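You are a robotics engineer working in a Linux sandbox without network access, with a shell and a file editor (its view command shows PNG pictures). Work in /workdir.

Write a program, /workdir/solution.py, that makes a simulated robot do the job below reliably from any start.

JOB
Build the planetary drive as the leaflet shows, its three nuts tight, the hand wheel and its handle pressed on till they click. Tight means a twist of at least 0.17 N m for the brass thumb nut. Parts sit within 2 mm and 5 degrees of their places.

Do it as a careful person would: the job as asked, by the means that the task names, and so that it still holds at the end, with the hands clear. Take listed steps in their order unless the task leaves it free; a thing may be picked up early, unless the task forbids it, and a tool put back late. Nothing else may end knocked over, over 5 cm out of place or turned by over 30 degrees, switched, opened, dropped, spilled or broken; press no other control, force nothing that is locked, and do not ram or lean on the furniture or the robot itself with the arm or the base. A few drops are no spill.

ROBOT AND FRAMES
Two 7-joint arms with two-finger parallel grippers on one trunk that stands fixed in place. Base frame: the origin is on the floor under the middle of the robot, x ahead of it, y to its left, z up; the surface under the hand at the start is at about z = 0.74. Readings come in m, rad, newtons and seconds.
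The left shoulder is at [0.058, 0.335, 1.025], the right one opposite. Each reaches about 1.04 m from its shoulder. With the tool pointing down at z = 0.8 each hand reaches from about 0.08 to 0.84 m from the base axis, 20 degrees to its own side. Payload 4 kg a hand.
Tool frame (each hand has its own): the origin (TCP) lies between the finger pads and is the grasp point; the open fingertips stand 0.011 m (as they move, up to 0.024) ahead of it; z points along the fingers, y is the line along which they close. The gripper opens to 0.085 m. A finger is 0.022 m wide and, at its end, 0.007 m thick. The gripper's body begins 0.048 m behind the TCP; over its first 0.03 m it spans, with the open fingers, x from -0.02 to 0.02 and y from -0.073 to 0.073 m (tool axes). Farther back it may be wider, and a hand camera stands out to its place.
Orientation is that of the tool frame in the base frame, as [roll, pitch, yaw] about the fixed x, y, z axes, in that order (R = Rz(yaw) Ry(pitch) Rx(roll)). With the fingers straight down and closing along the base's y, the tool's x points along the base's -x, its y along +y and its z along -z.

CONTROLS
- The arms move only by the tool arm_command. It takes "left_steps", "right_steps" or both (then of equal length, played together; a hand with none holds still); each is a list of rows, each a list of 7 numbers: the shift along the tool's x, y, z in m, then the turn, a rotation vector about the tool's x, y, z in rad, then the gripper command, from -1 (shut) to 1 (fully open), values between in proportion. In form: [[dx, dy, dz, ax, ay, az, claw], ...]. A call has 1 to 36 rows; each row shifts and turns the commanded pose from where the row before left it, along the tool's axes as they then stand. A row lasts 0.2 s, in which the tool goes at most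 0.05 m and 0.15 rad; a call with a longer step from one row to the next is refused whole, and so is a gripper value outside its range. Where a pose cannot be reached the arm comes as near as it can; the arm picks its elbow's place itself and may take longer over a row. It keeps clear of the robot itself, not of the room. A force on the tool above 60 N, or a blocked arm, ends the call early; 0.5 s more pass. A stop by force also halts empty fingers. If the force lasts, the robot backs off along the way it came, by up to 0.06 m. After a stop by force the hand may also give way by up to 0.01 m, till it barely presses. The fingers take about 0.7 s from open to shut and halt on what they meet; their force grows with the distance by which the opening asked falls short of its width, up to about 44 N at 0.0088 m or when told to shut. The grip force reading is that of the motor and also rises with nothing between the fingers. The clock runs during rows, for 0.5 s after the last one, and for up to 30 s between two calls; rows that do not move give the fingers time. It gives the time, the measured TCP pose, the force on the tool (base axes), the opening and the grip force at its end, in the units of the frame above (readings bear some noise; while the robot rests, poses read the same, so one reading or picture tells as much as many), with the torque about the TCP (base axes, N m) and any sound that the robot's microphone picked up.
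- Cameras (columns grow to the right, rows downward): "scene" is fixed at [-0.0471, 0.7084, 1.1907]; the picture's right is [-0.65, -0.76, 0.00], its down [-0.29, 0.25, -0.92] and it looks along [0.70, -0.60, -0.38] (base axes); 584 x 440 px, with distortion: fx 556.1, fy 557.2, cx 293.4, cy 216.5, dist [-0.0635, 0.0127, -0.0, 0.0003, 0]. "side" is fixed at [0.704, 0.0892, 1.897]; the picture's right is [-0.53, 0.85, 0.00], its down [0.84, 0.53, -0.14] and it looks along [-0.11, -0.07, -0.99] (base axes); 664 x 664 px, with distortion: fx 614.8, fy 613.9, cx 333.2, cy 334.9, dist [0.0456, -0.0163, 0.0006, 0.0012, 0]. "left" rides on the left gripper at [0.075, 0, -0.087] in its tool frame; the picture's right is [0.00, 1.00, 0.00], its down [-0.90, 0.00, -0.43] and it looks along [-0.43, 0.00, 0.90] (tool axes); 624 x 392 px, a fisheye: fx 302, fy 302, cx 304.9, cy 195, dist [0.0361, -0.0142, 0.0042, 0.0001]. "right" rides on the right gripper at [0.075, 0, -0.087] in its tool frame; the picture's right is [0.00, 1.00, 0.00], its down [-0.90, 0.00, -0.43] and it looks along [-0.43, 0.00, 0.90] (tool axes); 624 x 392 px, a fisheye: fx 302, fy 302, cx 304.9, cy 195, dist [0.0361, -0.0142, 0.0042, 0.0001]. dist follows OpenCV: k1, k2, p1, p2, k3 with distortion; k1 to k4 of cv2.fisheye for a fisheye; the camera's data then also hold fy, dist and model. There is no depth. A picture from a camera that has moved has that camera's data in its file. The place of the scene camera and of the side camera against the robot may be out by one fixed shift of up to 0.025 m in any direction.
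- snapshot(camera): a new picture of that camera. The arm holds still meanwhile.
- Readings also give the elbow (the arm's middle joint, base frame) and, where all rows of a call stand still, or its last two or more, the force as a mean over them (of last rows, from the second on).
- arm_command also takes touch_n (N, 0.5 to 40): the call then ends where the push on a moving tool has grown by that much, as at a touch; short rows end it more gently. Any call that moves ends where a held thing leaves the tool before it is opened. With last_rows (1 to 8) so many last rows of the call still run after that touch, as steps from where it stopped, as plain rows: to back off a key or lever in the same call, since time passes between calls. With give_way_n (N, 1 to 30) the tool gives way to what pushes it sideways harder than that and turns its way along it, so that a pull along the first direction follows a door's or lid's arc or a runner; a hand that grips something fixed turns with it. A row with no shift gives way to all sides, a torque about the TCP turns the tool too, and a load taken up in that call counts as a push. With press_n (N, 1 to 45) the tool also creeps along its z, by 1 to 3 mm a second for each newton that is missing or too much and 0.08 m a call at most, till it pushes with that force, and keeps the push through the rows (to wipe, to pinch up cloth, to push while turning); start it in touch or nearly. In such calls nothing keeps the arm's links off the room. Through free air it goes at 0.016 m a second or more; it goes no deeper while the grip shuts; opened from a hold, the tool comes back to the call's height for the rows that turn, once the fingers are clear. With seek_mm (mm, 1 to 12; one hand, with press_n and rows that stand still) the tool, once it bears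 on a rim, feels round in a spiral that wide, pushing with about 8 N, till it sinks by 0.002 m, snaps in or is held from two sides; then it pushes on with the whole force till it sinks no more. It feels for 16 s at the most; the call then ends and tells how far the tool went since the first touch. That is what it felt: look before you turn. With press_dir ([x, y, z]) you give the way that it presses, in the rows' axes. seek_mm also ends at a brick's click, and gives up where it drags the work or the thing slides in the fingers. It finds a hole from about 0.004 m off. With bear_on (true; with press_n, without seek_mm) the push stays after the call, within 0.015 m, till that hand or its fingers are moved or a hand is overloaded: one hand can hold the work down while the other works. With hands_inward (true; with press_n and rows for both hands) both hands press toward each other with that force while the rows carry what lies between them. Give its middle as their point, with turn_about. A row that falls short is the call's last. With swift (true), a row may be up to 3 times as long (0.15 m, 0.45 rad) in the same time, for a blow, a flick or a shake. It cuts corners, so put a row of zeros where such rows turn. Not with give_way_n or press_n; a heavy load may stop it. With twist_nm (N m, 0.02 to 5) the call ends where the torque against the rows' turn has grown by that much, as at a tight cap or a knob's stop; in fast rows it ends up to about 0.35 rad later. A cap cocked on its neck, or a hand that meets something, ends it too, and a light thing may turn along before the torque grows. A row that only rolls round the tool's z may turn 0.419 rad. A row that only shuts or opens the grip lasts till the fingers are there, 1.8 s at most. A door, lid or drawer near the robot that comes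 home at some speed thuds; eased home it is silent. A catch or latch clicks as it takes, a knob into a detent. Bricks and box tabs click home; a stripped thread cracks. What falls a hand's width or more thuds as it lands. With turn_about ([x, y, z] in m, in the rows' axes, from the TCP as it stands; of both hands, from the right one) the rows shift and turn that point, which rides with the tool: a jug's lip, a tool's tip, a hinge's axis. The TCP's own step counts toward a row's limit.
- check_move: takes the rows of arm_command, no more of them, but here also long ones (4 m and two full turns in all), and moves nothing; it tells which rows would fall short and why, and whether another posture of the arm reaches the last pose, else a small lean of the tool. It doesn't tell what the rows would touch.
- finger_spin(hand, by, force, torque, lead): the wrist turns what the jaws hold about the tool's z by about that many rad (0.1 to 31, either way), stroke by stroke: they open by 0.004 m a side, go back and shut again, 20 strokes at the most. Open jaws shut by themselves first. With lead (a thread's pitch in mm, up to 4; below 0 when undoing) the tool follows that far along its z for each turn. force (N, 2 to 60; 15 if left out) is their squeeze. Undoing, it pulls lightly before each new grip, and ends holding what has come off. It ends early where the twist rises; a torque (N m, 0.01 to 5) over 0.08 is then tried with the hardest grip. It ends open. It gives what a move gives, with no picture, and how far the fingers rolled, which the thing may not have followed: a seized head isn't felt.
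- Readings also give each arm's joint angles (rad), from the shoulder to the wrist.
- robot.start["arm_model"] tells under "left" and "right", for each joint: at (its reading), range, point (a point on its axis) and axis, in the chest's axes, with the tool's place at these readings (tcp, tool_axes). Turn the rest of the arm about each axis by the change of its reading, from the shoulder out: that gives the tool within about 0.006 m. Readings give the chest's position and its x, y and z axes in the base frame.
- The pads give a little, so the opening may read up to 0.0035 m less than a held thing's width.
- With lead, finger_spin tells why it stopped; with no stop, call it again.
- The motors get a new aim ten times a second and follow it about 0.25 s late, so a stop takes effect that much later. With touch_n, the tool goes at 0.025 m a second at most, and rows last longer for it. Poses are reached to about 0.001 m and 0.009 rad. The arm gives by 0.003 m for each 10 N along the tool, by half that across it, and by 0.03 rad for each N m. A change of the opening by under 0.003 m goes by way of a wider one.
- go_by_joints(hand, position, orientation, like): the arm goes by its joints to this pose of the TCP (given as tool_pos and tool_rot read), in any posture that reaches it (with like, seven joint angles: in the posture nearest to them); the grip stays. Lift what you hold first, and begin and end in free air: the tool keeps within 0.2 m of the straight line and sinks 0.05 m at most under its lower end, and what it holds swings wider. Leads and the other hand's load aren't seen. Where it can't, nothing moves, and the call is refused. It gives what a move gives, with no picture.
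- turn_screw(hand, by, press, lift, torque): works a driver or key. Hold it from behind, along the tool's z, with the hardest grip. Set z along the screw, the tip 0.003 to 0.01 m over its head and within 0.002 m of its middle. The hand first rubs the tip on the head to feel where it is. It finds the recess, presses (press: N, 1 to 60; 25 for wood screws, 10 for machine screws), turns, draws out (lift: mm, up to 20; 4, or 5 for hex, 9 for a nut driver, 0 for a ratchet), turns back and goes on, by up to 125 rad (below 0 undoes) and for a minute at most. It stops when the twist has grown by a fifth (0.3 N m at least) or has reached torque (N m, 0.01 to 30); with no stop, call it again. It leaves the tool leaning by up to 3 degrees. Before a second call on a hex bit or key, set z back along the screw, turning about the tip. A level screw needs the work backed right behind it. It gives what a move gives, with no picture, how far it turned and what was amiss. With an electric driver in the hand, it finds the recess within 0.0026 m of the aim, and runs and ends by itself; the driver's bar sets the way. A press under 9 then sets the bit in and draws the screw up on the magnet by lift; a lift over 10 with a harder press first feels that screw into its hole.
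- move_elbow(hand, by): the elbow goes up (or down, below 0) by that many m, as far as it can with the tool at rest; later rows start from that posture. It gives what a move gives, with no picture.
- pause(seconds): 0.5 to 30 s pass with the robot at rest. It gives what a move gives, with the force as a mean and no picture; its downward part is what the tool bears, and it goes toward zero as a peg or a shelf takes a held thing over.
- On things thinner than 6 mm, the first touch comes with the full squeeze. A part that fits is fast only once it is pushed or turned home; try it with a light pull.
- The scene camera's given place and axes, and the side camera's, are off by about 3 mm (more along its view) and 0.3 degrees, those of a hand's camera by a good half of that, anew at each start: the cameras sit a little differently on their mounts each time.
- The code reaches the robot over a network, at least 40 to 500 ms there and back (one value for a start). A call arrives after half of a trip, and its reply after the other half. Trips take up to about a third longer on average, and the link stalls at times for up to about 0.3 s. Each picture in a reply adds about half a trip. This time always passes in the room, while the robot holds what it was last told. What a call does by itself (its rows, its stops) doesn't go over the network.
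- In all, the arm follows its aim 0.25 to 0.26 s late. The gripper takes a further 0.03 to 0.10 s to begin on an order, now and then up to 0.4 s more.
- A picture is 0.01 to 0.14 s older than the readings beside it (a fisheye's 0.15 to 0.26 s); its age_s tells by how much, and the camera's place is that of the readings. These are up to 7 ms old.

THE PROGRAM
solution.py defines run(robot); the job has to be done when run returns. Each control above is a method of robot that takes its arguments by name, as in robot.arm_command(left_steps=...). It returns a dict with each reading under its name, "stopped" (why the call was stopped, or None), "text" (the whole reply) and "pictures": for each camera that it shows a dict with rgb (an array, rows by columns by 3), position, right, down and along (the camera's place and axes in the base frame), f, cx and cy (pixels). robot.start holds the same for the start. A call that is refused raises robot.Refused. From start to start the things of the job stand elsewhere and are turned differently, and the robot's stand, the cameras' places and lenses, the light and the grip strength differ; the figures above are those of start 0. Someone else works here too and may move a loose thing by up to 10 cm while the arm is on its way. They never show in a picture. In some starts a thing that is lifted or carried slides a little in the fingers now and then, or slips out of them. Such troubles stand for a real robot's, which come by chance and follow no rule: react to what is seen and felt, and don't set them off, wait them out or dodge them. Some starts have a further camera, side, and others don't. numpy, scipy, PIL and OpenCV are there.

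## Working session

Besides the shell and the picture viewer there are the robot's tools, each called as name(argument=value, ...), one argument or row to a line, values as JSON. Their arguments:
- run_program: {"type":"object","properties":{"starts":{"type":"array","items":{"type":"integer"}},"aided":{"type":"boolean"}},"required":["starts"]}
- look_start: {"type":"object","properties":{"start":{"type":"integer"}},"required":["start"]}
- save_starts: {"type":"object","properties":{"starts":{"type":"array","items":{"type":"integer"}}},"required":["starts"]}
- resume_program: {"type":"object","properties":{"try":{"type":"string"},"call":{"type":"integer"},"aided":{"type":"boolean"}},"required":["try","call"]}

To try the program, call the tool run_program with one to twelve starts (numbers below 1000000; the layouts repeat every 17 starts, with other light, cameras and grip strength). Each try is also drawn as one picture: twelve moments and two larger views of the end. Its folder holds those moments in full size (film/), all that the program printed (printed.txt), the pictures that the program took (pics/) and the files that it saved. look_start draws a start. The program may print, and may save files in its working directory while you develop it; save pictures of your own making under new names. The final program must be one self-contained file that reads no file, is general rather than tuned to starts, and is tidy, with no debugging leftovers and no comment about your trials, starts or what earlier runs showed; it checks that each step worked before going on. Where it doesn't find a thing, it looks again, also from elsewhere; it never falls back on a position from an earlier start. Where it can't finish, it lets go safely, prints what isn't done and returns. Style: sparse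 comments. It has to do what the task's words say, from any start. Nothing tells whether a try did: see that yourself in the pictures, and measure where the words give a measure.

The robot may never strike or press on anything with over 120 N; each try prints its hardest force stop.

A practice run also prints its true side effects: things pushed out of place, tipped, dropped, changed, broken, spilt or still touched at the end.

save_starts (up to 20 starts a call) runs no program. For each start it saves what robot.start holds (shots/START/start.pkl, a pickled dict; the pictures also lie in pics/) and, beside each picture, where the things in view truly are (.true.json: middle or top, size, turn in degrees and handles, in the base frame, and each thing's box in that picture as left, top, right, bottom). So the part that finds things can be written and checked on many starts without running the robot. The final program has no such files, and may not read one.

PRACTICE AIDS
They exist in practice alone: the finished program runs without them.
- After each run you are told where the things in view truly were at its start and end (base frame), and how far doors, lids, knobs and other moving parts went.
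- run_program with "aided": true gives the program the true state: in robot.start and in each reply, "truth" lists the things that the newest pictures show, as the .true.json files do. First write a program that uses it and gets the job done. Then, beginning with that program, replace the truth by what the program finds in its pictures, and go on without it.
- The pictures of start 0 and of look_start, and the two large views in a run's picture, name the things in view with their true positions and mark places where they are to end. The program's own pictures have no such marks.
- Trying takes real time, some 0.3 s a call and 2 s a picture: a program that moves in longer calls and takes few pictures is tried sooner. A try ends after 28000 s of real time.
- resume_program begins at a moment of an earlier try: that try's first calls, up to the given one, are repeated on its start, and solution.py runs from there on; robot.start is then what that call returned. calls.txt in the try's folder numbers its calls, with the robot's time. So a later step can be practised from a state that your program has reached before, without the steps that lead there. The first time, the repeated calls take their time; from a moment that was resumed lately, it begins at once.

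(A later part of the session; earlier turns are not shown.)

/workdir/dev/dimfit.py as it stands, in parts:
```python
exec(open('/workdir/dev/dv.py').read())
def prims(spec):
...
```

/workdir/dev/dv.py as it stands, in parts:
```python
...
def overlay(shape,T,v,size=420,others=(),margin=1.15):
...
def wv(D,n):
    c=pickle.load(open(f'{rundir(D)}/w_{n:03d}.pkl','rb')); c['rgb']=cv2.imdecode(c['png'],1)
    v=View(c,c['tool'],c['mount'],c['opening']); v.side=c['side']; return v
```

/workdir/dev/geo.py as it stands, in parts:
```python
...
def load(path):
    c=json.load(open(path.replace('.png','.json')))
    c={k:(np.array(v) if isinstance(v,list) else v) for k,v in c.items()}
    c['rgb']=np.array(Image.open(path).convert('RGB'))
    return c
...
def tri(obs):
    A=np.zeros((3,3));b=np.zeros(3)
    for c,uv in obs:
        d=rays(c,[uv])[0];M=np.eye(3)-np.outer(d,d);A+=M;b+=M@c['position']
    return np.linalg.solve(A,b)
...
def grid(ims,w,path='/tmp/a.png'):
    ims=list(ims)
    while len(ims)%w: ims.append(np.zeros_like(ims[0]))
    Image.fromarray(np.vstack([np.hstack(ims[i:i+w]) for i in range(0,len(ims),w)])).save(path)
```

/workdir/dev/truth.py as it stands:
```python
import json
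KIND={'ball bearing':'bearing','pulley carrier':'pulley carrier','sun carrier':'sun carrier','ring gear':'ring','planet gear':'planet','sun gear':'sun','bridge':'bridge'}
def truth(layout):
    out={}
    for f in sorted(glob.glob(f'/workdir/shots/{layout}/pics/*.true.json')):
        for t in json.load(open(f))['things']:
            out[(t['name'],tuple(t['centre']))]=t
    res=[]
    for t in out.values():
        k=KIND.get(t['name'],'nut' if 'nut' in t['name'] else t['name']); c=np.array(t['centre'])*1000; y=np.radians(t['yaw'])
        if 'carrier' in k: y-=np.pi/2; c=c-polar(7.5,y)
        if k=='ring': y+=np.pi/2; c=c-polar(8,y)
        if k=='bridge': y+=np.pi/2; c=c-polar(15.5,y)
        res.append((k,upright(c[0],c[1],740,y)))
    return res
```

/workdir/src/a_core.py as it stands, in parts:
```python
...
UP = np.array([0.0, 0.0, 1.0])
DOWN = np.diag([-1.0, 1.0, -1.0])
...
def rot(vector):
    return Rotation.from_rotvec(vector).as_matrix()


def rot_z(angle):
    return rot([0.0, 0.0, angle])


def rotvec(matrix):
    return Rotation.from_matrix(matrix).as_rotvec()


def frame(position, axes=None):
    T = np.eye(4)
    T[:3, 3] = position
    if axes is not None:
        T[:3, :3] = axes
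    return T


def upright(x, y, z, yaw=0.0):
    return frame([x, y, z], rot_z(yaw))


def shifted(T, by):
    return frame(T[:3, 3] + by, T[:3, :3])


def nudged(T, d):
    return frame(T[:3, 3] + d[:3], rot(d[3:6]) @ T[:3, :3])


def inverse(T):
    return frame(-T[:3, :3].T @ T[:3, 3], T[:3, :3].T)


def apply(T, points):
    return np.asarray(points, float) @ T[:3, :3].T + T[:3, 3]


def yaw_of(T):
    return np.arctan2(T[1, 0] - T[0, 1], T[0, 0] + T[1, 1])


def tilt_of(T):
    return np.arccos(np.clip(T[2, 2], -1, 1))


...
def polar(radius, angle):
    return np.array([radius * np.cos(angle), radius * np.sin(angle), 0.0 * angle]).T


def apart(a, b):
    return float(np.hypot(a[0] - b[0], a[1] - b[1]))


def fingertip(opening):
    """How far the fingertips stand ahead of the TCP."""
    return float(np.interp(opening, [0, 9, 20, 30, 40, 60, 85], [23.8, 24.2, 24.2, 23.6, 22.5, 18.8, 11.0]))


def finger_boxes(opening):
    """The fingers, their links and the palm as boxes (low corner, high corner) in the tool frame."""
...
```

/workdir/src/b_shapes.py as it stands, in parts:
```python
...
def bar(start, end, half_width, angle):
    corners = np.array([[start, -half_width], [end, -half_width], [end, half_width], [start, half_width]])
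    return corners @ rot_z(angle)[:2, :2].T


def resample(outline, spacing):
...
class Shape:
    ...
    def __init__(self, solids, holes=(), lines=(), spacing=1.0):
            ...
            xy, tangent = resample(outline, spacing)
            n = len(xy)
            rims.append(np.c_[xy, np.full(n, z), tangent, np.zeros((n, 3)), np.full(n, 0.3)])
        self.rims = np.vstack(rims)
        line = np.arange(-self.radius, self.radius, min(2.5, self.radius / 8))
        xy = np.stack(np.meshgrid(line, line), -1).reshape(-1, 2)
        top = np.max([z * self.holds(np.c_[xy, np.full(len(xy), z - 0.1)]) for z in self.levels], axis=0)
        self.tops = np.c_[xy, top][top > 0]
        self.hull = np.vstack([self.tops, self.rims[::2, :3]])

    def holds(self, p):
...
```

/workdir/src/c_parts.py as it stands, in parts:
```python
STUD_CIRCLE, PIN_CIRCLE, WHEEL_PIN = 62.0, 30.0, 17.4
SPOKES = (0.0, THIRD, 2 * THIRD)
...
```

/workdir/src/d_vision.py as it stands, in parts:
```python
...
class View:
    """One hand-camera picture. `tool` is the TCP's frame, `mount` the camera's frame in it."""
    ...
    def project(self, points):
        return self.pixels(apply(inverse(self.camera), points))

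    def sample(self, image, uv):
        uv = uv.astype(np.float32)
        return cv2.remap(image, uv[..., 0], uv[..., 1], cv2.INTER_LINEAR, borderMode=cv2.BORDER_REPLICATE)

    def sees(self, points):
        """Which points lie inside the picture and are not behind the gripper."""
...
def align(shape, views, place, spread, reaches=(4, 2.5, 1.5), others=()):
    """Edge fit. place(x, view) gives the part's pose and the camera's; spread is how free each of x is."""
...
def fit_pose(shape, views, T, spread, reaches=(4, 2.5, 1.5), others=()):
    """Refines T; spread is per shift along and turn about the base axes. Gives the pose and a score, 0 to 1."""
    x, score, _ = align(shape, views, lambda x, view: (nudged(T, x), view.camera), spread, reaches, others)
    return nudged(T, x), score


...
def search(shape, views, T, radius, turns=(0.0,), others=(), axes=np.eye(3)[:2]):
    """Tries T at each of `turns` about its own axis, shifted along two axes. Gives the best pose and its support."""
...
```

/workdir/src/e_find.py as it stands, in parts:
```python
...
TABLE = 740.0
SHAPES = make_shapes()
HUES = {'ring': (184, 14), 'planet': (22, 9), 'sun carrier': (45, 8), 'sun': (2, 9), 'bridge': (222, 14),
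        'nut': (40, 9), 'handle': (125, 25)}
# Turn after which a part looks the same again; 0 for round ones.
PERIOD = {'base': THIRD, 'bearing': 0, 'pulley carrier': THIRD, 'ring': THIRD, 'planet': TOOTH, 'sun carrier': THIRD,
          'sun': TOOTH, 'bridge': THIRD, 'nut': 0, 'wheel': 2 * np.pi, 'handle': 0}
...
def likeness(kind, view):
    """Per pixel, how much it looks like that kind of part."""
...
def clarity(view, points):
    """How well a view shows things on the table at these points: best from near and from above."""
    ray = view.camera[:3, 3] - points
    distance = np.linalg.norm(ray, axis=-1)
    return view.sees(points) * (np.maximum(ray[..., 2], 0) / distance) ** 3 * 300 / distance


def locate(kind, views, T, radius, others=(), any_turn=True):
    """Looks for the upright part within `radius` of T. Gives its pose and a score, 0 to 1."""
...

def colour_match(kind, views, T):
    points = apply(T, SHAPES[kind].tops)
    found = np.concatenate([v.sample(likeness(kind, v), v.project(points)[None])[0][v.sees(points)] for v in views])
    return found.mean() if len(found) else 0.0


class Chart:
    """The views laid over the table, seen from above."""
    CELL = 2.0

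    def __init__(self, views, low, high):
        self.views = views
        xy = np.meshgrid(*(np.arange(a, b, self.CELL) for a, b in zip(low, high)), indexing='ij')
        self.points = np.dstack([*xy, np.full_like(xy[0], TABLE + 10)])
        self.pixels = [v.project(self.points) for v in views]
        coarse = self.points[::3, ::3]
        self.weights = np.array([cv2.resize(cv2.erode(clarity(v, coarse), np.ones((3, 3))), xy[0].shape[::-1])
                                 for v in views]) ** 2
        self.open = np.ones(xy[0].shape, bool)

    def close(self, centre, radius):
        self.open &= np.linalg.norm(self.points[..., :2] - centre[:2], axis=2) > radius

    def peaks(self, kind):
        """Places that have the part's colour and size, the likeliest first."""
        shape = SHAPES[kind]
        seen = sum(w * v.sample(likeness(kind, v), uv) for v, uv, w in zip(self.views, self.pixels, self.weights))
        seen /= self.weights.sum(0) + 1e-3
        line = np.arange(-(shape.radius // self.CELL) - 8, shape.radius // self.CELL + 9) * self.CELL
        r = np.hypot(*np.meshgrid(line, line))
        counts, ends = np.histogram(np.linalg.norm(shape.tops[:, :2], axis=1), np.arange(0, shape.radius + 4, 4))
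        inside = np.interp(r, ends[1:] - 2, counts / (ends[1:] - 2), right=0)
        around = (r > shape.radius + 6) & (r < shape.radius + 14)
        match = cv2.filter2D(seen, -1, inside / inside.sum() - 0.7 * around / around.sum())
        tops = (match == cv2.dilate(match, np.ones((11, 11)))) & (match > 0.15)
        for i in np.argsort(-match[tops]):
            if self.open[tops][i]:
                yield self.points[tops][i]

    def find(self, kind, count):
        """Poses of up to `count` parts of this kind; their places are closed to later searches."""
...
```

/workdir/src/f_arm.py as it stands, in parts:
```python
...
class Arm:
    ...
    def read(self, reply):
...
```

View /tmp/a.png

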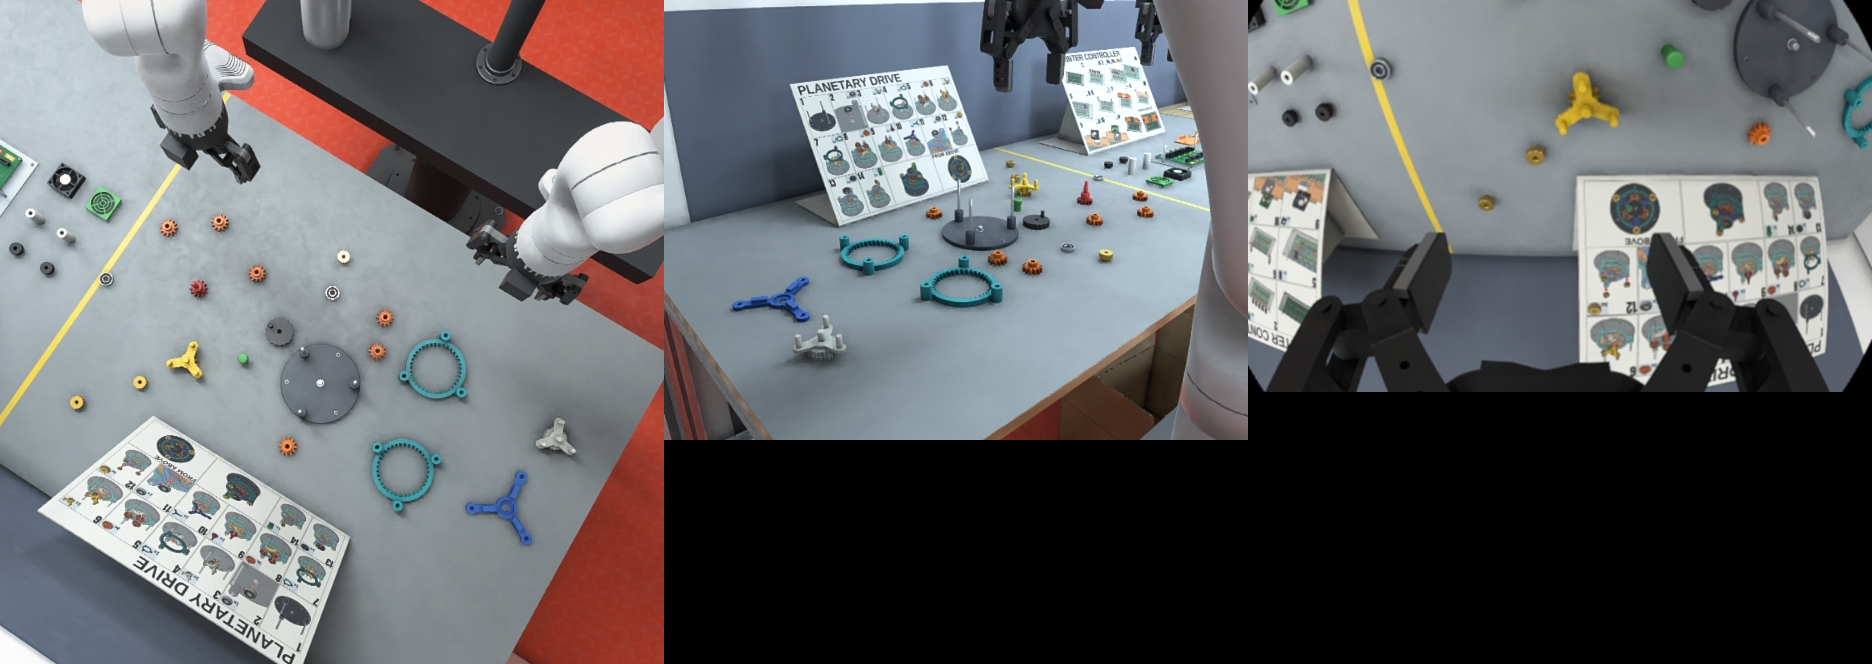

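```bash
cd /workdir && cat > /tmp/t.py <<'E'
exec(open('/workdir/dev/dv.py').read()); import geo, time
a=geo.load('shots/0/pics/000_side.png'); b=geo.load('shots/0/pics/000_scene.png')
P=[geo.tri([(a,u),(b,w)])*1000 for u,w in (((153,416),(324,180)),((350,537),(174,225)),((37,510),(284,66)))]
print(np.round(P),np.linalg.norm(P[0]-P[1]),np.linalg.norm(P[0]-P[2]))
class Sheet:
    def __init__(s):
        xy,t=resample(bar(0,297,210,0),4); s.p=np.c_[xy,0*xy[:,0]]; s.t=np.c_[t,0*xy[:,0]]
    def edges(s,eye): return s.p,s.t
sh=Sheet(); ims=[]
for s in (17,18,20,23,24,25,27,31):
    vs=[wv(f'006_start{s}',n) for n in range(1,10)]
    t=time.time(); ch=Chart(vs,(450,-200),(800,300)); B=max(ch.find('base',1),key=lambda a:a[0]*a[1])[2]
    t=time.time()
    T=frame(B[:3,3]+[205,-10,2],rot([0,-np.radians(60),0]))
    use=[vs[4],vs[7],vs[3]]
    T,sup=search(sh,use,T,90)
    T,sc=fit_pose(sh,use,T,(5,5,2,0,0.05,0.05),(6,4,2))
    print(s,np.round(T[:3,3]-B[:3,3]),np.round(np.degrees([yaw_of(T),tilt_of(T)]),1),round(sup,2),round(sc,2),round(time.time()-t,1))
    ims+=[overlay(sh,T,v,300) for v in use]
grid(ims,6)
E
python /tmp/t.py
```

```text
[[ 878. -192.  754.]
 [ 866.  228.  756.]
 [1029. -191. 1011.]] 419.9695315331762 298.1265026066831
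17 [210. -19.   2.] [ 1.3 60.2] 0.49 0.55 0.1
18 [226.   1.   3.] [ 0.3 60. ] 0.59 0.54 0.1
20 [173. -78.   4.] [-0.8 59.9] 0.44 0.88 0.1
23 [218.  16.   3.] [ 1.5 60.4] 0.48 0.61 0.1
24 [224.   1.   2.] [ 0.  60.1] 0.67 0.64 0.1
25 [222.   1.   5.] [-0.5 59.7] 0.51 0.56 0.1
27 [220.   2.   8.] [ 0.1 59.6] 0.54 0.81 0.2
31 [223.   0.   4.] [-0.2 60.2] 0.64 0.73 0.1
```

View /tmp/a.png

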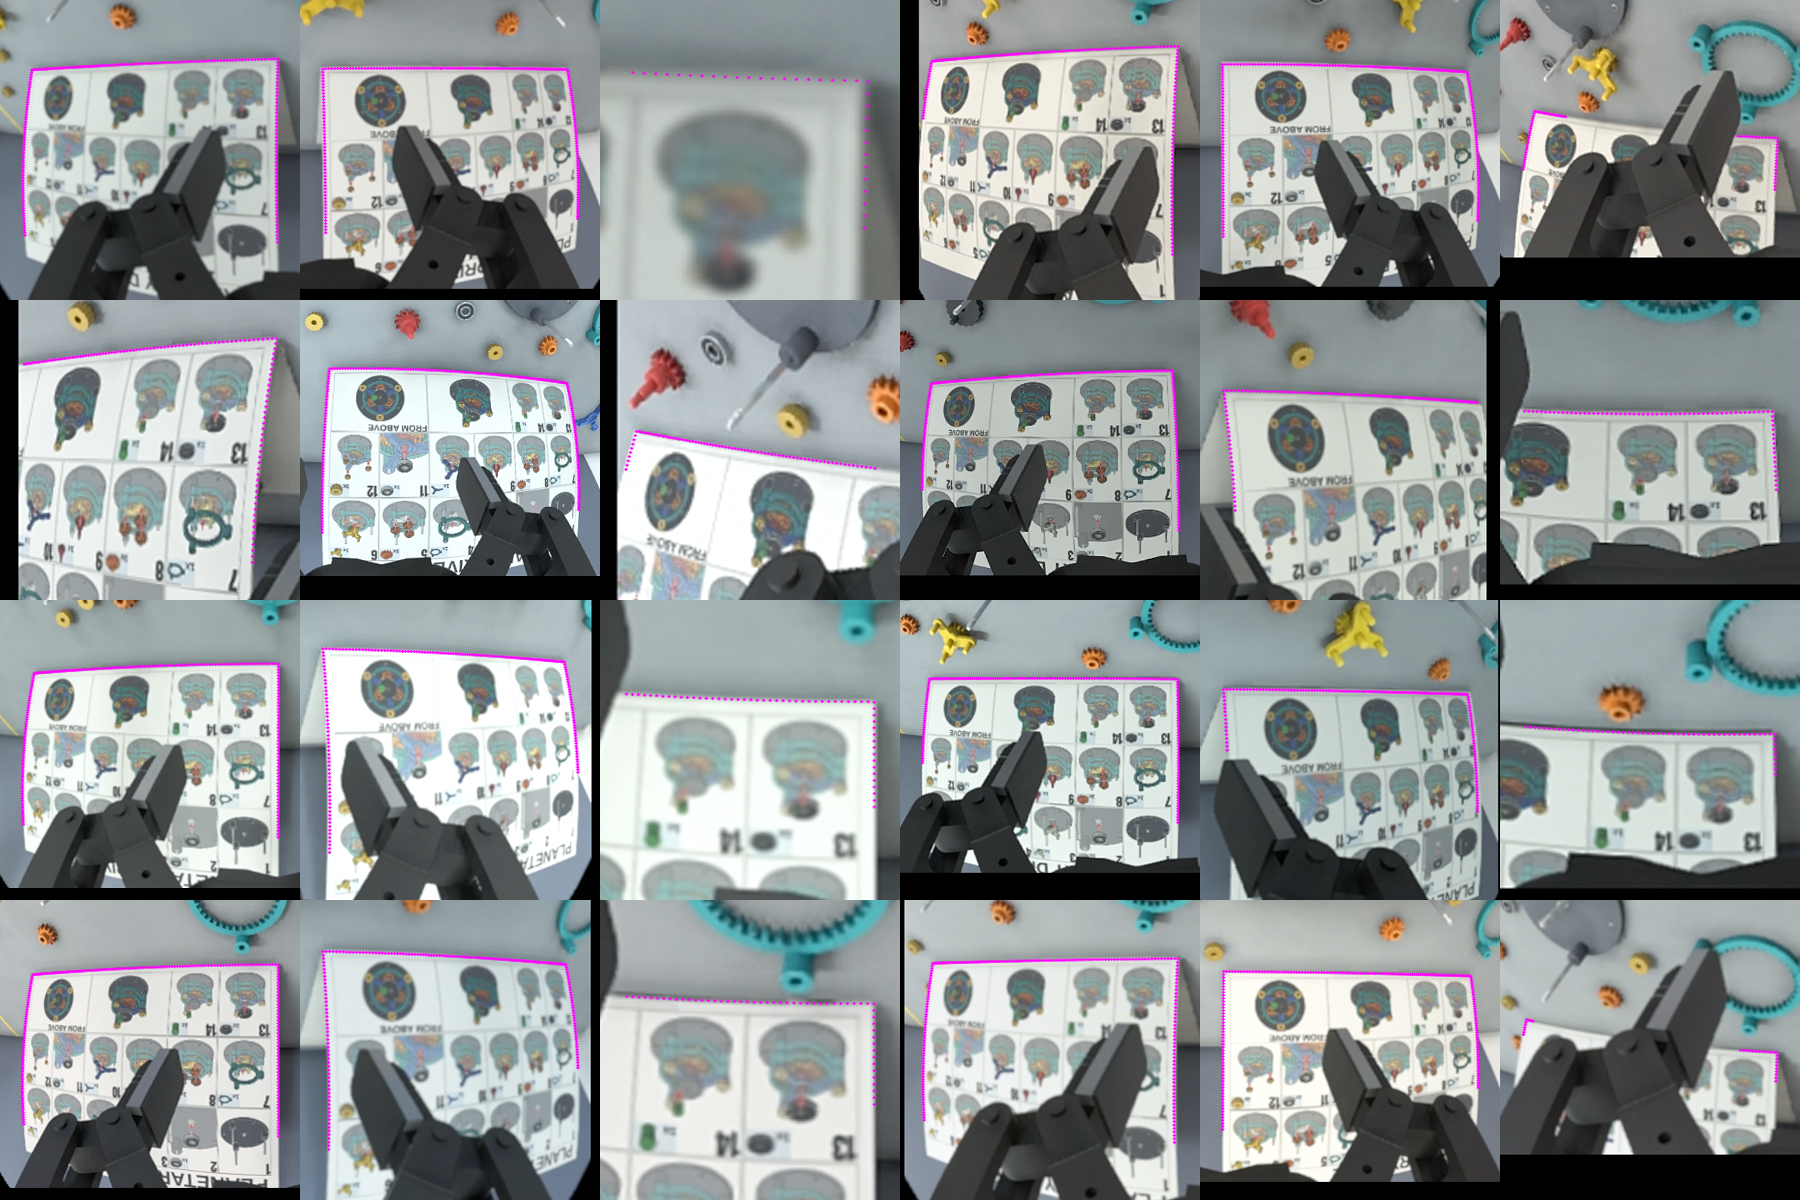

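```bash
cd /workdir && python - <<'E'
import pickle
d=pickle.load(open('shots/0/start.pkl','rb'))
print([ (k,v) for k,v in d['arm_model']['left'].items()][:3] if isinstance(d['arm_model']['left'],dict) else d['arm_model']['left'])
print(d.keys()); print(d['pictures']['left'].keys())
E
head -c 1500 runs/005_start0/calls.txt; grep -n "finger_spin\|press_n" runs/*/calls.txt | head
```

```text
[('at', [-0.46391, 0.35291, -1.1479, 1.5427, 0.32306, 1.45508, 2.44294]), ('range', [[-3.05433, 3.05433], [-2.19911, 2.19911], [-3.05433, 3.05433], [0.03491, 2.53073], [-3.05433, 3.05433], [-2.04204, 2.04204], [-3.05433, 3.05433]]), ('point', [[0.06, 0.33, -0.1284], [0.0576, 0.3348, 0.0], [0.1198, 0.373, 0.1974], [0.1811, 0.4008, 0.3968], [0.336, 0.2629, 0.3748], [0.4164, 0.1951, 0.3626], [0.4163, 0.195, 0.1951]])]
dict_keys(['stopped', 'text', 'time', 'left_tool_pos', 'left_tool_rot', 'left_force', 'left_ft_torque', 'left_grip_width', 'left_grip_force', 'left_joint angles', 'left_elbow', 'right_tool_pos', 'right_tool_rot', 'right_force', 'right_ft_torque', 'right_grip_width', 'right_grip_force', 'right_joint angles', 'right_elbow', 'chest position', 'chest axes', 'pictures', 'arm_model'])
dict_keys(['position', 'right', 'down', 'along', 'f', 'cx', 'cy', 'fy', 'dist', 'model', 'age_s', 'rgb'])
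1 1.8 s arm_command
2 4.0 s arm_command
3 5.2 s arm_command
4 5.2 s snapshot
5 7.9 s arm_command
6 8.0 s snapshot
7 9.1 s arm_command
8 9.2 s snapshot
9 10.0 s arm_command
10 10.1 s snapshot
11 14.6 s arm_command
12 14.6 s snapshot
13 18.9 s arm_command
14 22.4 s arm_command
15 22.5 s snapshot
16 25.4 s arm_command
17 25.5 s snapshot
18 27.4 s arm_command
19 27.4 s snapshot
20 29.5 s arm_command
21 31.2 s arm_command
22 34.6 s arm_command
23 35.8 s arm_command
24 35.8 s snapshot
25 38.7 s arm_command
26 38.8 s snapshot
27 41.6 s arm_command
28 41.7 s snapshot
29 44.5 s arm_command
30 44.6 s snapshot
31 47.5 s arm_command
32 47.5 s snapshot
33 51.8 s arm_command
34 54.8 s arm_command
35 54.9 s snapshot
36 57.5 s arm_command
37 57.6 s snapshot
38 59.4 s arm_command
39 59.5 s snapshot
40 61.8 s arm_command
41 62.8 s arm_command
42 64.3 s arm_command
43 68.7 s arm_command
44 72.5 s arm_command
45 75.5 s arm_command
46 77.8 s arm_command
47 79.6 s arm_command
48 80.4 s arm_command
49 82.5 s arm_command
50 82.6 s snapshot
51 84.5 s arm_command
52 84.5 s snapshot
53 85.8 s arm_command
54 87.2 s arm_command
55 89.0 s arm_command
56 89.1 s snapshot
57 91.3 s arm_command
58 91.4 s snapshot
59 93.6 s arm_command
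60 93.7 s snapshot
61 96.7 s arm_command
62 98.1 s arm_command
63 99.5 s arm_command
64 100.7 s arm_command
65 101.7 s arm_command
66 102.7 s arm_command
67 103.8 s arm_command
68 104.8 s arm_command
69 105.6 s arm_command
70 107.0 s arm_command
71 107.1 s snapshot
72 108.9 s ar
```

```bash
cd /workdir && python - <<'E'
s=open('src/b_shapes.py').read()
s=s.replace("""        self.hull = np.vstack([self.tops, self.rims[::2, :3]])
""","""        sides = [(resample(outline, 2.0)[0], z) for outline, bottom, top in solids for z in np.arange(top, bottom, -8)]
        self.hull = np.vstack([self.tops] + [np.c_[xy, np.full(len(xy), z)] for xy, z in sides])
""")
open('src/b_shapes.py','w').write(s)
s=open('src/c_parts.py').read()
s=s.rstrip()+'''


class Sheet:
    """The A3 leaflet; its frame lies in the middle of its foot, x up the page."""

    def __init__(self):
        self.rim, self.along = (np.c_[a, np.zeros(len(a))] for a in resample(bar(0, 297, 210, 0), 4))
        self.hull = np.mgrid[0:300:6, -210:211:6, 0:1].reshape(3, -1).T

    def edges(self, eye):
        return self.rim, self.along


'''
open('src/c_parts.py','w').write(s)

s=open('src/e_find.py').read()
a=s.index("def colour_match")
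s=s[:a]+'''def colour_match(kind, views, T):
    """How well the part's top has its colour, less how far its surroundings have that colour too."""
    shape = SHAPES[kind]
    around = polar(shape.radius + 9, np.arange(0, 6.28, 0.1))
    means = []
    for points in (apply(T, shape.tops), apply(T, around)):
        found = np.concatenate([v.sample(likeness(kind, v), v.project(points)[None])[0][v.sees(points)] for v in views])
        means.append(np.median(found) if len(found) else 0.0)
    return means[0] - 0.6 * means[1]


def find_leaflet(views, base):
    sheet = Sheet()
    views = sorted(views, key=lambda v: -clarity(v, base[:3, 3] + [[200, -200, 0], [200, 0, 0], [200, 200, 0]]).sum())[:5]
    guesses = [frame(base[:3, 3] + [x, y, 3], rot([0, -np.pi / 3, 0])) for x in (160, 220, 280) for y in range(-150, 151, 60)]
    guesses = [search(sheet, views, search(sheet, views, T, 45)[0], 12) for T in guesses]
    T, score = fit_pose(sheet, views, max(guesses, key=lambda g: g[1])[0], (5, 5, 2, 0, 0.05, 0.05), (6, 4, 2))
    return T if score > 0.25 else None


class Chart:
    """The views laid over the table, seen from above."""
    CELL = 2.0

    def __init__(self, views, low, high):
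        self.views = views
        xy = np.meshgrid(*(np.arange(a, b, self.CELL) for a, b in zip(low, high)), indexing='ij')
        self.points = np.dstack([*xy, np.full_like(xy[0], TABLE + 10)])
        self.pixels = [v.project(self.points) for v in views]
        coarse = self.points[::3, ::3]
        self.weights = np.array([cv2.resize(cv2.erode(clarity(v, coarse), np.ones((3, 3))), xy[0].shape[::-1])
                                 for v in views]) ** 2
        self.open = np.ones(xy[0].shape, bool)

    def close(self, points, margin):
        taken = np.zeros(self.open.shape, np.uint8)
        cells = np.rint((points[:, :2] - self.points[0, 0, :2]) / self.CELL).astype(int)
        taken[tuple(cells[((cells >= 0) & (cells < taken.shape)).all(1)].T)] = 1
        self.open &= cv2.distanceTransform(1 - taken, cv2.DIST_L2, 3) * self.CELL > margin

    def blend(self, kind):
        seen = sum(w * v.sample(likeness(kind, v), uv) for v, uv, w in zip(self.views, self.pixels, self.weights))
        return seen / (self.weights.sum(0) + 1e-3)

    def border(self):
        """The y of the yellow line that parts this job from the next, if it shows."""
        yellow = np.median(self.blend('sun carrier'), axis=0)
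        return self.points[0, np.argmax(yellow), 1] if yellow.max() > 0.3 else None

    def peaks(self, kind):
        """Places that have the part's colour and size, the likeliest first."""
        shape = SHAPES[kind]
        line = np.arange(-(shape.radius // self.CELL) - 8, shape.radius // self.CELL + 9) * self.CELL
        r = np.hypot(*np.meshgrid(line, line))
        counts, ends = np.histogram(np.linalg.norm(shape.tops[:, :2], axis=1), np.arange(0, shape.radius + 4, 4))
        inside = np.interp(r, ends[1:] - 2, counts / (ends[1:] - 2), right=0)
        around = (r > shape.radius + 6) & (r < shape.radius + 14)
        match = cv2.filter2D(self.blend(kind), -1, inside / inside.sum() - 0.7 * around / around.sum())
        tops = (match == cv2.dilate(match, np.ones((11, 11)))) & (match > 0.15) & self.open
        return self.points[tops][np.argsort(-match[tops])]

    def find(self, kind, count):
        """Poses of up to `count` upright parts of this kind; their places are closed to later searches."""
        shape, tried, found = SHAPES[kind], [], []
        for place in self.peaks(kind)[:count + 4]:
            rim = place + polar(0.7 * shape.radius, np.arange(6))
            views = sorted(self.views, key=lambda v: -clarity(v, rim).mean())[:3]
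            T, score = locate(kind, views, upright(*place[:2], TABLE), 9 + 0.1 * shape.radius)
            tried.append((score * colour_match(kind, views, T), T))
            if sum(s > 0.35 for s, _ in tried) > count + (kind == 'bearing') - 1:
                break
        log(kind, [(round(s, 2), *np.round(T[:2, 3]).tolist()) for s, T in tried])
        for score, T in sorted(tried, key=lambda t: -t[0]):
            if score > 0.17 and len(found) < count and all(apart(T[:3, 3], F[:3, 3]) > shape.radius for F in found):
                found.append(T)
                self.close(apply(T, shape.hull), 9)
        return found


def calibrate(views, base):
    """Fits the cameras' mounts (one list of views for each hand) and the base's pose to each other."""
    mounts = [group[0].mount for group in views]
    hand = {id(v): i for i, group in enumerate(views) for v in group}

    def mount(x, i):
        return nudged(mounts[i], x[6 + 6 * i:12 + 6 * i])

    spread = [5, 5, 0.1, 0, 0, 0.05] + [0.3, 0.3, 0.3, 0.003, 0.003, 0.003] * len(views)
    x, score, _ = align(SHAPES['base'], sum(views, []), lambda x, v: (nudged(base, x), v.tool @ mount(x, hand[id(v)])),
                        spread, (6, 4, 2.5, 1.5))
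    return nudged(base, x), [mount(x, i) for i in range(len(views))], score


'''
open('src/e_find.py','w').write(s)
E
cat > src/f_arm.py <<'E'
# ---------------------------------------------------------------- arms

REACH, WRIST = 729.0, 309.5
MOUNT = frame([75.2, 0.0, -87.4], rot([0.0, -0.4446, 0.0]) @ rot_z(np.pi / 2))
# Rear box, camera, its stick, body, wrist camera and wrist, in the tool frame.
BODY = np.array([[[-65, -16, -125], [-20, 16, -81]], [[62, -16, -120], [99, 16, -82]], [[30, -6, -130], [70, 6, -102]],
                 [[-41, -41, -150], [41, 41, -98]], [[25, -48, -180], [80, 48, -138]], [[-48, -48, -360], [48, 48, -140]]])


class Trouble(Exception):
    """A step did not work out; it may be tried again."""


def tool_frame(position, yaw=0.0, pitch=0.0):
    """Fingers down, turned by yaw; a positive pitch swings them away from the camera's side."""
    return frame(position, rot_z(yaw) @ rot([0.0, -pitch, 0.0]) @ DOWN)


def hand_boxes(opening):
    return np.vstack([finger_boxes(opening), BODY])


def hand_corners(T, opening):
    boxes = hand_boxes(opening)
    return apply(T, np.vstack([np.c_[boxes[:, i, 0], boxes[:, j, 1], boxes[:, 1, 2]] for i in (0, 1) for j in (0, 1)]))


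def clearance(T, opening, points):
    """The gap between the hand at T and the nearest of the points, 30 at most."""
    p = apply(inverse(T), points)
    p = p[(np.abs(p[:, :2]) < 130).all(1) & (p[:, 2] < 55)]
    gap = 30.0
    for low, high in hand_boxes(opening):
        near = p[p[:, 2] < high[2] + gap]
        if len(near):
            gap = min(gap, np.sqrt((np.maximum(np.maximum(low - near, near - high), 0) ** 2).sum(1).min()))
    return gap


class Arm:
    def __init__(self, robot, side):
        self.robot, self.side = robot, side
        self.sign = 1 if side == 'left' else -1
        self.shoulder = 1000 * np.add(robot.start['chest position'], robot.start['arm_model'][side]['point'][1])
        self.mount = MOUNT
        self.read(robot.start)
        self.aim, self.asked = self.tool, min(self.opening, 85.0)
        self.held, self.hold = None, None

    def read(self, reply):
        self.reply = reply
        self.tool = frame(1000 * np.array(reply[self.side + '_tool_pos']),
                          Rotation.from_euler('xyz', reply[self.side + '_tool_rot']).as_matrix())
        self.opening = 1000 * reply[self.side + '_grip_width']
        self.force = np.array(reply[self.side + '_force'])
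        self.torque = np.array(reply[self.side + '_ft_torque'])
        return reply

    def bearing(self, position):
        return np.arctan2(position[1] - self.shoulder[1], position[0] - self.shoulder[0])

    def yaw_and_lean(self, T):
        """The yaw is unwrapped to the range that the wrist can turn through."""
        axis = np.cross(-UP, T[:3, 2])
        lean = axis * np.arccos(np.clip(-T[2, 2], -1, 1)) / (np.linalg.norm(axis) + 1e-12)
        top = self.bearing(T[:3, 3]) + 0.5
        return top - (top - yaw_of(rot(-lean) @ T[:3, :3] @ DOWN)) % (2 * np.pi), lean

    def stretch(self, T):
        return np.linalg.norm(T[:3, 3] - WRIST * T[:3, 2] - self.shoulder)

    def reaches(self, T):
        if self.stretch(T) > REACH or self.sign * T[1, 3] < -260:
            return False
        return -5.2 < self.yaw_and_lean(T)[0] - self.bearing(T[:3, 3]) < -0.05

    def leaned(self, T):
        """T, leaning toward the shoulder as far as it takes to be in reach."""
        axis = np.cross(T[:3, 2], T[:3, 3] - self.shoulder)
        step = rot(0.004 * axis / np.linalg.norm(axis))
        for _ in range(250):
            if self.stretch(T) <= REACH + 1:
                break
            T = frame(T[:3, 3], step @ T[:3, :3])
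        return T

    def between(self, A, B, stride, twist):
        """Poses from A (left out) to B, at most `stride` mm and `twist` rad apart."""
        (yaw_a, lean_a), (yaw_b, lean_b) = self.yaw_and_lean(A), self.yaw_and_lean(B)
        shift, turn = B[:3, 3] - A[:3, 3], abs(yaw_b - yaw_a) + np.linalg.norm(lean_b - lean_a)
        count = int(np.ceil(max(np.linalg.norm(shift) / stride, turn / twist, 0.5)))
        return [frame(A[:3, 3] + s * shift, rot(lean_a + s * (lean_b - lean_a)) @ rot_z(yaw_a + s * (yaw_b - yaw_a)) @ DOWN)
                for s in np.arange(1, count + 1) / count]

    def row(self, step=np.eye(4)):
        return [*map(float, step[:3, 3] / 1000), *map(float, rotvec(step[:3, :3])), self.asked / 42.5 - 1]

    def rows(self, path, speed):
        rows, at = [], self.aim
        for goal in path:
            for T in self.between(at, goal, 0.2 * speed, 0.145):
                rows.append(self.row(inverse(at) @ T))
                at = T
        return rows

    def send(self, rows, **options):
        """Plays the rows and keeps track of the commanded pose. False where the call was stopped."""
        for first in range(0, len(rows), 36):
            batch = rows[first:first + 36]
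            self.read(self.robot.arm_command(**{self.side + '_steps': batch}, **options))
            for r in batch:
                self.aim = self.aim @ frame(1000 * np.array(r[:3]), rot(r[3:6]))
            if self.reply['stopped'] or 'press_n' in options:
                self.aim = self.tool
            if self.reply['stopped']:
                return False
        return True

    def move(self, *path, speed=240.0, opening=None, rest=0, **options):
        if opening is not None:
            self.asked = opening
        return self.send(self.rows(path, speed) + [self.row()] * rest, **options)

    def grip(self, opening):
        self.asked = opening
        self.send([self.row()])

    def settle(self, T, points, tolerance, tries=5):
        """Corrects the aim till the points (tool frame) are over their places at T. Gives the miss that is left."""
        for left in range(tries, -1, -1):
            miss = np.linalg.norm((apply(T, points) - apply(self.tool, points))[:, :2], axis=1).max()
            if miss < tolerance or miss > 8 or not left:
                return miss
            self.move(T @ inverse(self.tool) @ self.aim)

    def view(self, reply):
        return View(reply['pictures'][self.side], self.tool, self.mount, self.opening)

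    def look(self):
        return self.view(self.robot.snapshot(camera=self.side))


E
cat > src/g_plan.py <<'E'
# ---------------------------------------------------------------- planning

ROUND = tuple(np.arange(24) * np.pi / 12)
# Where the fingertips go on each part: (point, yaws of the tool there) pairs, and the width that they meet.
GRIPS = {
    'bearing': ([((0, 0, 3), ROUND)], 26),
    'pulley carrier': ([((0, 0, 22), ROUND)], 10),
    'ring': ([(polar(STUD_CIRCLE, a) + 12 * UP, (a - np.pi / 2, a + np.pi / 2)) for a in SPOKES], 18),
    'planet': ([((0, 0, 11.3), ROUND)], 16),
    'sun carrier': ([((0, 0, 28), ROUND)], 10),
    'sun': ([((0, 0, 27), ROUND)], 10),
    'bridge': ([(polar(29, a) + 8 * UP, (a, a + np.pi)) for a in SPOKES], 10),
    'nut': ([((0, 0, 7.5), ROUND)], 24),
    'wheel': ([((0, 0, 3), ROUND)], 54),
    'handle': ([((0, 0, 12), ROUND)], 19),
}
SPARE = 9.0
SLIGHT = np.radians([0, 3, 6, 9, 12])
STEEP = np.radians([0, 6, 12, 18, 24, 30, 36, 42, 48])


class Part:
    def __init__(self, kind, pose):
        self.kind, self.pose = kind, pose

    @property
    def shape(self):
        return SHAPES[self.kind]

    @property
    def place(self):
        return self.pose[:3, 3]

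    @property
    def width(self):
        return GRIPS[self.kind][1]


def grasps(kind, leans):
    """Frames of the tool in the part's frame. A leaning pad keeps its lower corner at the grip's level."""
    places, width = GRIPS[kind]
    for point, yaws in places:
        for yaw in yaws:
            for pitch in {*leans, *-leans}:
                corner = np.sign(pitch) * min(11, 2 / (abs(np.sin(pitch)) + 1e-6))
                T = tool_frame(point + UP * corner * np.sin(pitch), yaw, pitch)
                yield T @ frame([corner - 11 * np.sign(pitch), 0, -fingertip(width)])


def alike(kind, T):
    """The poses in which a part sits the same as at T."""
    period = PERIOD[kind] or np.pi / 12
    return [T @ upright(0, 0, 0, turn) for turn in np.arange(0, 2 * np.pi - 0.01, period)]


def crowding(T, opening, points):
    """Cost of the hand's nearness to the points and the table."""
    corners = hand_corners(T, opening)
    if corners[apply(inverse(T), corners)[:, 2] < -5, 2].min() < TABLE + 10:
        return np.inf
    gap = clearance(T, opening, points)
    return np.inf if gap < 1 else 0.25 * max(7 - gap, 0) ** 2 + 0.03 * max(15 - gap, 0)


def turning(arm, A, B):
    return 0.4 * abs(arm.yaw_and_lean(A)[0] - arm.yaw_and_lean(B)[0])


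def leaning(T):
    return 15 * np.arccos(np.clip(-T[2, 2], -1, 1))


def cheapest(options, extra):
    """The (cost, option) with the least cost once extra(option), which is dear to work out, is added."""
    best = np.inf, None
    for cost, option in sorted(options, key=lambda o: o[0]):
        if cost >= best[0]:
            break
        cost += extra(option, best[0] - cost)
        if cost < best[0]:
            best = cost, option
    return best


def best_goal(arm, kind, hold, goals, rise, points, start, budget=np.inf):
    """Of the equal poses for a held part, the one that the hand serves best, coming down from `rise` above it."""
    options = []
    for goal in goals:
        T = goal @ inverse(hold)
        if arm.stretch(shifted(T, rise * UP)) <= REACH + 2 and arm.reaches(T) and turning(arm, start, T) < budget:
            options.append((turning(arm, start, T), goal))
    return cheapest(options, lambda goal, _: crowding(goal @ inverse(hold), GRIPS[kind][1] + 6, points))


def best_grasp(arms, part, leans, points, onward):
    """The (cost, (arm, grasp)) for taking a part; onward(arm, grasp, budget) is the cost of what follows."""
    own = part.shape.hull[::2]
    options = [(leaning(H) + turning(arm, arm.aim, part.pose @ H) + penalty, (arm, H))
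               for H in grasps(part.kind, leans) for arm, penalty in arms if arm.reaches(part.pose @ H)]

    def extra(option, budget):
        arm, H = option
        cost = crowding(part.pose @ H, part.width + SPARE, points)
        if cost >= budget or clearance(H, part.width + SPARE, own) < 0.3:
            return np.inf
        return cost + onward(arm, H, budget - cost)

    return cheapest(options, extra)


def route(arm, goal, points):
    """Waypoints from the arm's aim to `goal` that keep the hand and its load clear, as low as they can be."""
    load = apply(arm.hold, arm.held.shape.hull[::3] * [1, 1, 0]) if arm.held else np.zeros((0, 3))
    opening = max(arm.opening, arm.asked) if not arm.held else arm.opening

    def lowest(T):
        return np.vstack([apply(T, load), hand_corners(T, opening)])[:, 2].min()

    def raised(T, height):
        for _ in range(3):
            T = arm.leaned(shifted(T, UP * max(TABLE + height - lowest(T), 0)))
        return T

    def clear(T):
        if arm.held:
            pose = T @ arm.hold
            near = np.linalg.norm(points[:, :2] - pose[:2, 3], axis=1) < arm.held.shape.radius + 10
            if near.any() and points[near, 2].max() > apply(T, load)[:, 2].min() - 10:
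                return False
        return clearance(T, opening, points) > 10

    for back in (0, 90, 180):
        for height in (30, 65, 115, 150, 200):
            start, end = raised(arm.aim, height), raised(goal, height)
            path = [start, end]
            if back:
                middle = arm.between(start, end, 1e4, 1e4)[0] if False else end
                x = min(start[0, 3], end[0, 3]) - back + 90
                path[1:1] = [shifted(T, [min(x - T[0, 3], 0), 0, 0]) for T in (start, end)]
            poses = [T for A, B in zip(path, path[1:]) for T in arm.between(A, B, 15, 0.15)]
            if all(clear(T) for T in poses):
                return path + [goal]
    raise Trouble('no free way for the hand')


E
sed -i '/if False else end/d' src/g_plan.py
cat > /tmp/t.py <<'E'
exec(open('/workdir/dev/dv.py').read()); exec(open('/workdir/dev/truth.py').read()); KIND['bearing bridge']='bridge'
import time
log=print
for s in map(int,sys.argv[1:]):
    vs=[wv(f'006_start{s}',n) for n in range(1,10)]
    t=time.time(); ch=Chart(vs,(400,-200),(800,300)); print('start',s)
    B=ch.find('base',1)[0]
    B,m,sc=calibrate([[v for v in vs if v.side==k] for k in ('left','right')],B)
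    for v in vs: v.mount=m[v.side=='right']
    print(np.round(B[:3,3],1),round(sc,2),round(time.time()-t,1))
    L=find_leaflet(vs,B); print(np.round(L[:3,3]-B[:3,3]),round(time.time()-t,1))
    ch=Chart(vs,(B[0,3]-385,B[1,3]-600),(B[0,3]+350,B[1,3]+515)); y=ch.border(); print('line',y-B[1,3])
    ch.open&=ch.points[...,1]>y-35; ch.close(apply(L,Sheet().hull),8); ch.close(apply(B,SHAPES['base'].hull),6)
    for kind,n in (('ring',2),('bridge',1),('sun carrier',1),('planet',6),('sun',1),('handle',1),('nut',3),('wheel',1),('pulley carrier',1),('bearing',2)):
        f=ch.find(kind,n)
        if len(f)<n: print('MISSING',kind)
    print(round(time.time()-t,1))
E
(python /tmp/t.py 17 18 20 23 > /tmp/o1 &  python /tmp/t.py 24 25 27 31 > /tmp/o2; wait); cat /tmp/o1 /tmp/o2 | sed 's/np.float64//g; s/\.0,/,/g; s/\.0)/)/g; s/[()]//g'
```

```text
start 17
base [np.float320.27, 665, 41, np.float320.04, 661, -52, np.float320, 637, -124, np.float320, 534, 201, np.float320, 509, 189]
[667.6  38.2 739.9] 0.53 4.3
[209. -18.   5.] 4.8
line -448.0
ring [np.float320.38, 718, 248, np.float320.4, 530, 204]
bridge [np.float320.36, 674, 437]
sun carrier [np.float320.52, 763, -188]
planet [np.float320.47, 561, 96, np.float320.46, 796, 49, np.float320.55, 570, -364, np.float320.58, 555, -174, np.float320.46, 499, 75, np.float320.57, 509, -288]
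sun [np.float320.55, 638, -251]
handle [np.float320.65, 706, -105]
nut [np.float320.63, 842, -242, np.float320.47, 934, -318, np.float320.54, 442, -52]
wheel [np.float320.44, 627, -77]
pulley carrier [np.float320.35, 522, 448, np.float320, 509, -45, np.float320.05, 625, -48, np.float320, 722, -401, np.float320.01, 764, 559]
bearing [np.float320.44, 512, -34, np.float320.46, 716, -407, np.float320.13, 877, 70, np.float320.08, 796, 550, np.float320.08, 849, 552, np.float320.01, 900, 548]
12.6
start 18
base [np.float320.41, 613, -11]
[615.8  -9.9 739.9] 0.58 1.3
[223.   0.   4.] 1.7
line -450.00000000000006
ring [np.float320.6, 722, 188, np.float320.6, 525, 202]
bridge [np.float320.6, 802, 362]
sun carrier [np.float320.55, 720, -3]
planet [np.float320.56, 801, -314, np.float320.6, 706, -393, np.float320.51, 797, -73, np.float320.55, 570, -217, np.float320.59, 481, -19, np.float320.59, 504, -163]
sun [np.float320.53, 679, -144]
handle [np.float320.52, 470, -254]
nut [np.float320.74, 703, -252, np.float320.51, 917, -310, np.float320.68, 376, -273]
wheel [np.float320.6, 594, -403]
pulley carrier [np.float320.66, 508, 394]
bearing [np.float320.66, 311, -272, np.float320.52, 734, -114, np.float320, 238, -288, np.float320, 558, -45, np.float320, 240, 504, np.float320, 238, -207]
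8.5
start 20
base [np.float320.39, 613, -11]
[615.4 -10.3 739.9] 0.68 1.3
[172. -78.   6.] 1.9
line -453.99999999999994
ring [np.float320.67, 647, 169, np.float320.67, 472, 249]
bridge [np.float320.65, 882, 281]
sun carrier [np.float320.61, 448, -152]
planet [np.float320.69, 649, -295, np.float320.65, 589, -374, np.float320.67, 491, 20, np.float320.65, 724, 37, np.float320.67, 466, -331, np.float320.65, 375, -300]
sun [np.float320.61, 711, -189]
handle [np.float320.68, 541, -150]
nut [np.float320.76, 571, -320, np.float320.76, 705, -307, np.float320.7, 745, -58]
wheel [np.float320.6, 695, -385]
pulley carrier [np.float320.59, 475, 442]
bearing [np.float320.72, 488, -233, np.float320.65, 690, -115, np.float320.01, 968, -253, np.float320, 914, -310, np.float320.02, 964, -348, np.float320.08, 944, -116]
8.5
start 23
base [np.float320.32, 613, 141, np.float320.1, 640, 110]
[615.3 141.9 739.9] 0.61 2.2
[218.  16.   5.] 2.6
line -452.0
ring [np.float320.6, 667, 287, np.float320.63, 376, 133]
bridge [np.float320.51, 760, 495]
sun carrier [np.float320.41, 705, -303]
planet [np.float320.49, 664, -33, np.float320.49, 715, -143, np.float320.46, 714, -198, np.float320.56, 615, -335, np.float320.6, 585, -228, np.float320.51, 551, -103]
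sun [np.float320.42, 743, -55]
handle [np.float320.61, 570, -174]
nut [np.float320.6, 597, -44, np.float320.66, 786, 11, np.float320.33, 382, -83, np.float320, 253, -318, np.float320, 827, -317, np.float320.03, 761, -317, np.float320.11, 791, -317]
wheel [np.float320.36, 709, 88]
pulley carrier [np.float320.59, 425, 337]
bearing [np.float320.62, 431, -4, np.float320.33, 944, -105, np.float320.1, 879, 653, np.float320.08, 760, 654, np.float320.09, 810, 653, np.float320.06, 717, 654]
9.6
start 24
base [np.float320.32, 612, 89]
[615.5  89.5 739.9] 0.57 1.3
[222.   0.   5.] 1.9
line -452.0
ring [np.float320.58, 693, 292, np.float320.59, 536, 233]
bridge [np.float320.58, 804, 463]
sun carrier [np.float320.56, 480, 59]
planet [np.float320.57, 674, -66, np.float320.52, 673, -5, np.float320.46, 852, -344, np.float320.51, 725, 120, np.float320.56, 601, -182, np.float320.6, 532, -154]
sun [np.float320.53, 549, -314]
handle [np.float320.69, 793, -256]
nut [np.float320.68, 737, -291, np.float320.68, 720, 69, np.float320.72, 741, 19]
wheel [np.float320.44, 425, -238]
pulley carrier [np.float320.6, 617, 464]
bearing [np.float320.46, 586, -54, np.float320.34, 932, -175, np.float320.05, 876, 603, np.float320.1, 792, 601, np.float320.12, 813, 601, np.float320.07, 744, 603]
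8.6
start 25
base [np.float320.51, 666, 139]
[664.9 139.3 740. ] 0.65 1.3
[223.   0.   6.] 1.8
line -456.0
ring [np.float320.67, 779, 353, np.float320.69, 589, 314]
bridge [np.float320.6, 838, 534]
sun carrier [np.float320.59, 793, 43]
planet [np.float320.57, 763, -145, np.float320.6, 848, 234, np.float320.6, 770, -42, np.float320.56, 914, -236, np.float320.66, 459, -36, np.float320.61, 425, -184]
sun [np.float320.55, 658, -284]
handle [np.float320.6, 719, -33]
nut [np.float320.71, 685, -197, np.float320.77, 564, 70, np.float320.69, 452, -119]
wheel [np.float320.62, 772, -296]
pulley carrier [np.float320.57, 610, 488]
bearing [np.float320.55, 573, -70, np.float320.57, 584, -333, np.float320, 1009, 369, np.float320.04, 798, 78, np.float320.1, 979, 347, np.float320.03, 993, 650]
8.3
start 27
base [np.float320.33, 615, 88]
[612.7  89.7 740.2] 0.57 1.3
[223.   0.   4.] 1.8
line -456.0
ring [np.float320.59, 731, 256, np.float320.48, 453, 409]
bridge [np.float320.52, 720, 451]
sun carrier [np.float320.43, 652, -89]
planet [np.float320.43, 761, -31, np.float320.42, 531, -134, np.float320.44, 464, -49, np.float320.48, 456, 12, np.float320.65, 462, 146, np.float320.29, 968, -218]
sun [np.float320.47, 604, -223]
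handle [np.float320.55, 734, -167]
nut [np.float320.56, 772, -261, np.float320.58, 661, -181, np.float320.43, 734, -345]
wheel [np.float320.4, 519, -238]
pulley carrier [np.float320.61, 543, 235]
bearing [np.float320.44, 575, -298, np.float320.44, 520, -9, np.float320, 533, 55, np.float320.03, 597, 24, np.float320, 797, 272, np.float320, 698, 322]
8.4
start 31
base [np.float320.42, 663, -12]
[665.3 -10.2 740.1] 0.61 1.3
[223.   1.   6.] 1.9Traceback (most recent call last):
  File "/tmp/t.py", line 12, in <module>
    ch=Chart(vs,(B[0,3]-385,B[1,3]-600),(B[0,3]+350,B[1,3]+515)); y=ch.border(); print('line',y-B[1,3])
                                                                                              ~^~~~~~~
TypeError: unsupported operand type(s) for -: 'NoneType' and 'float'
```

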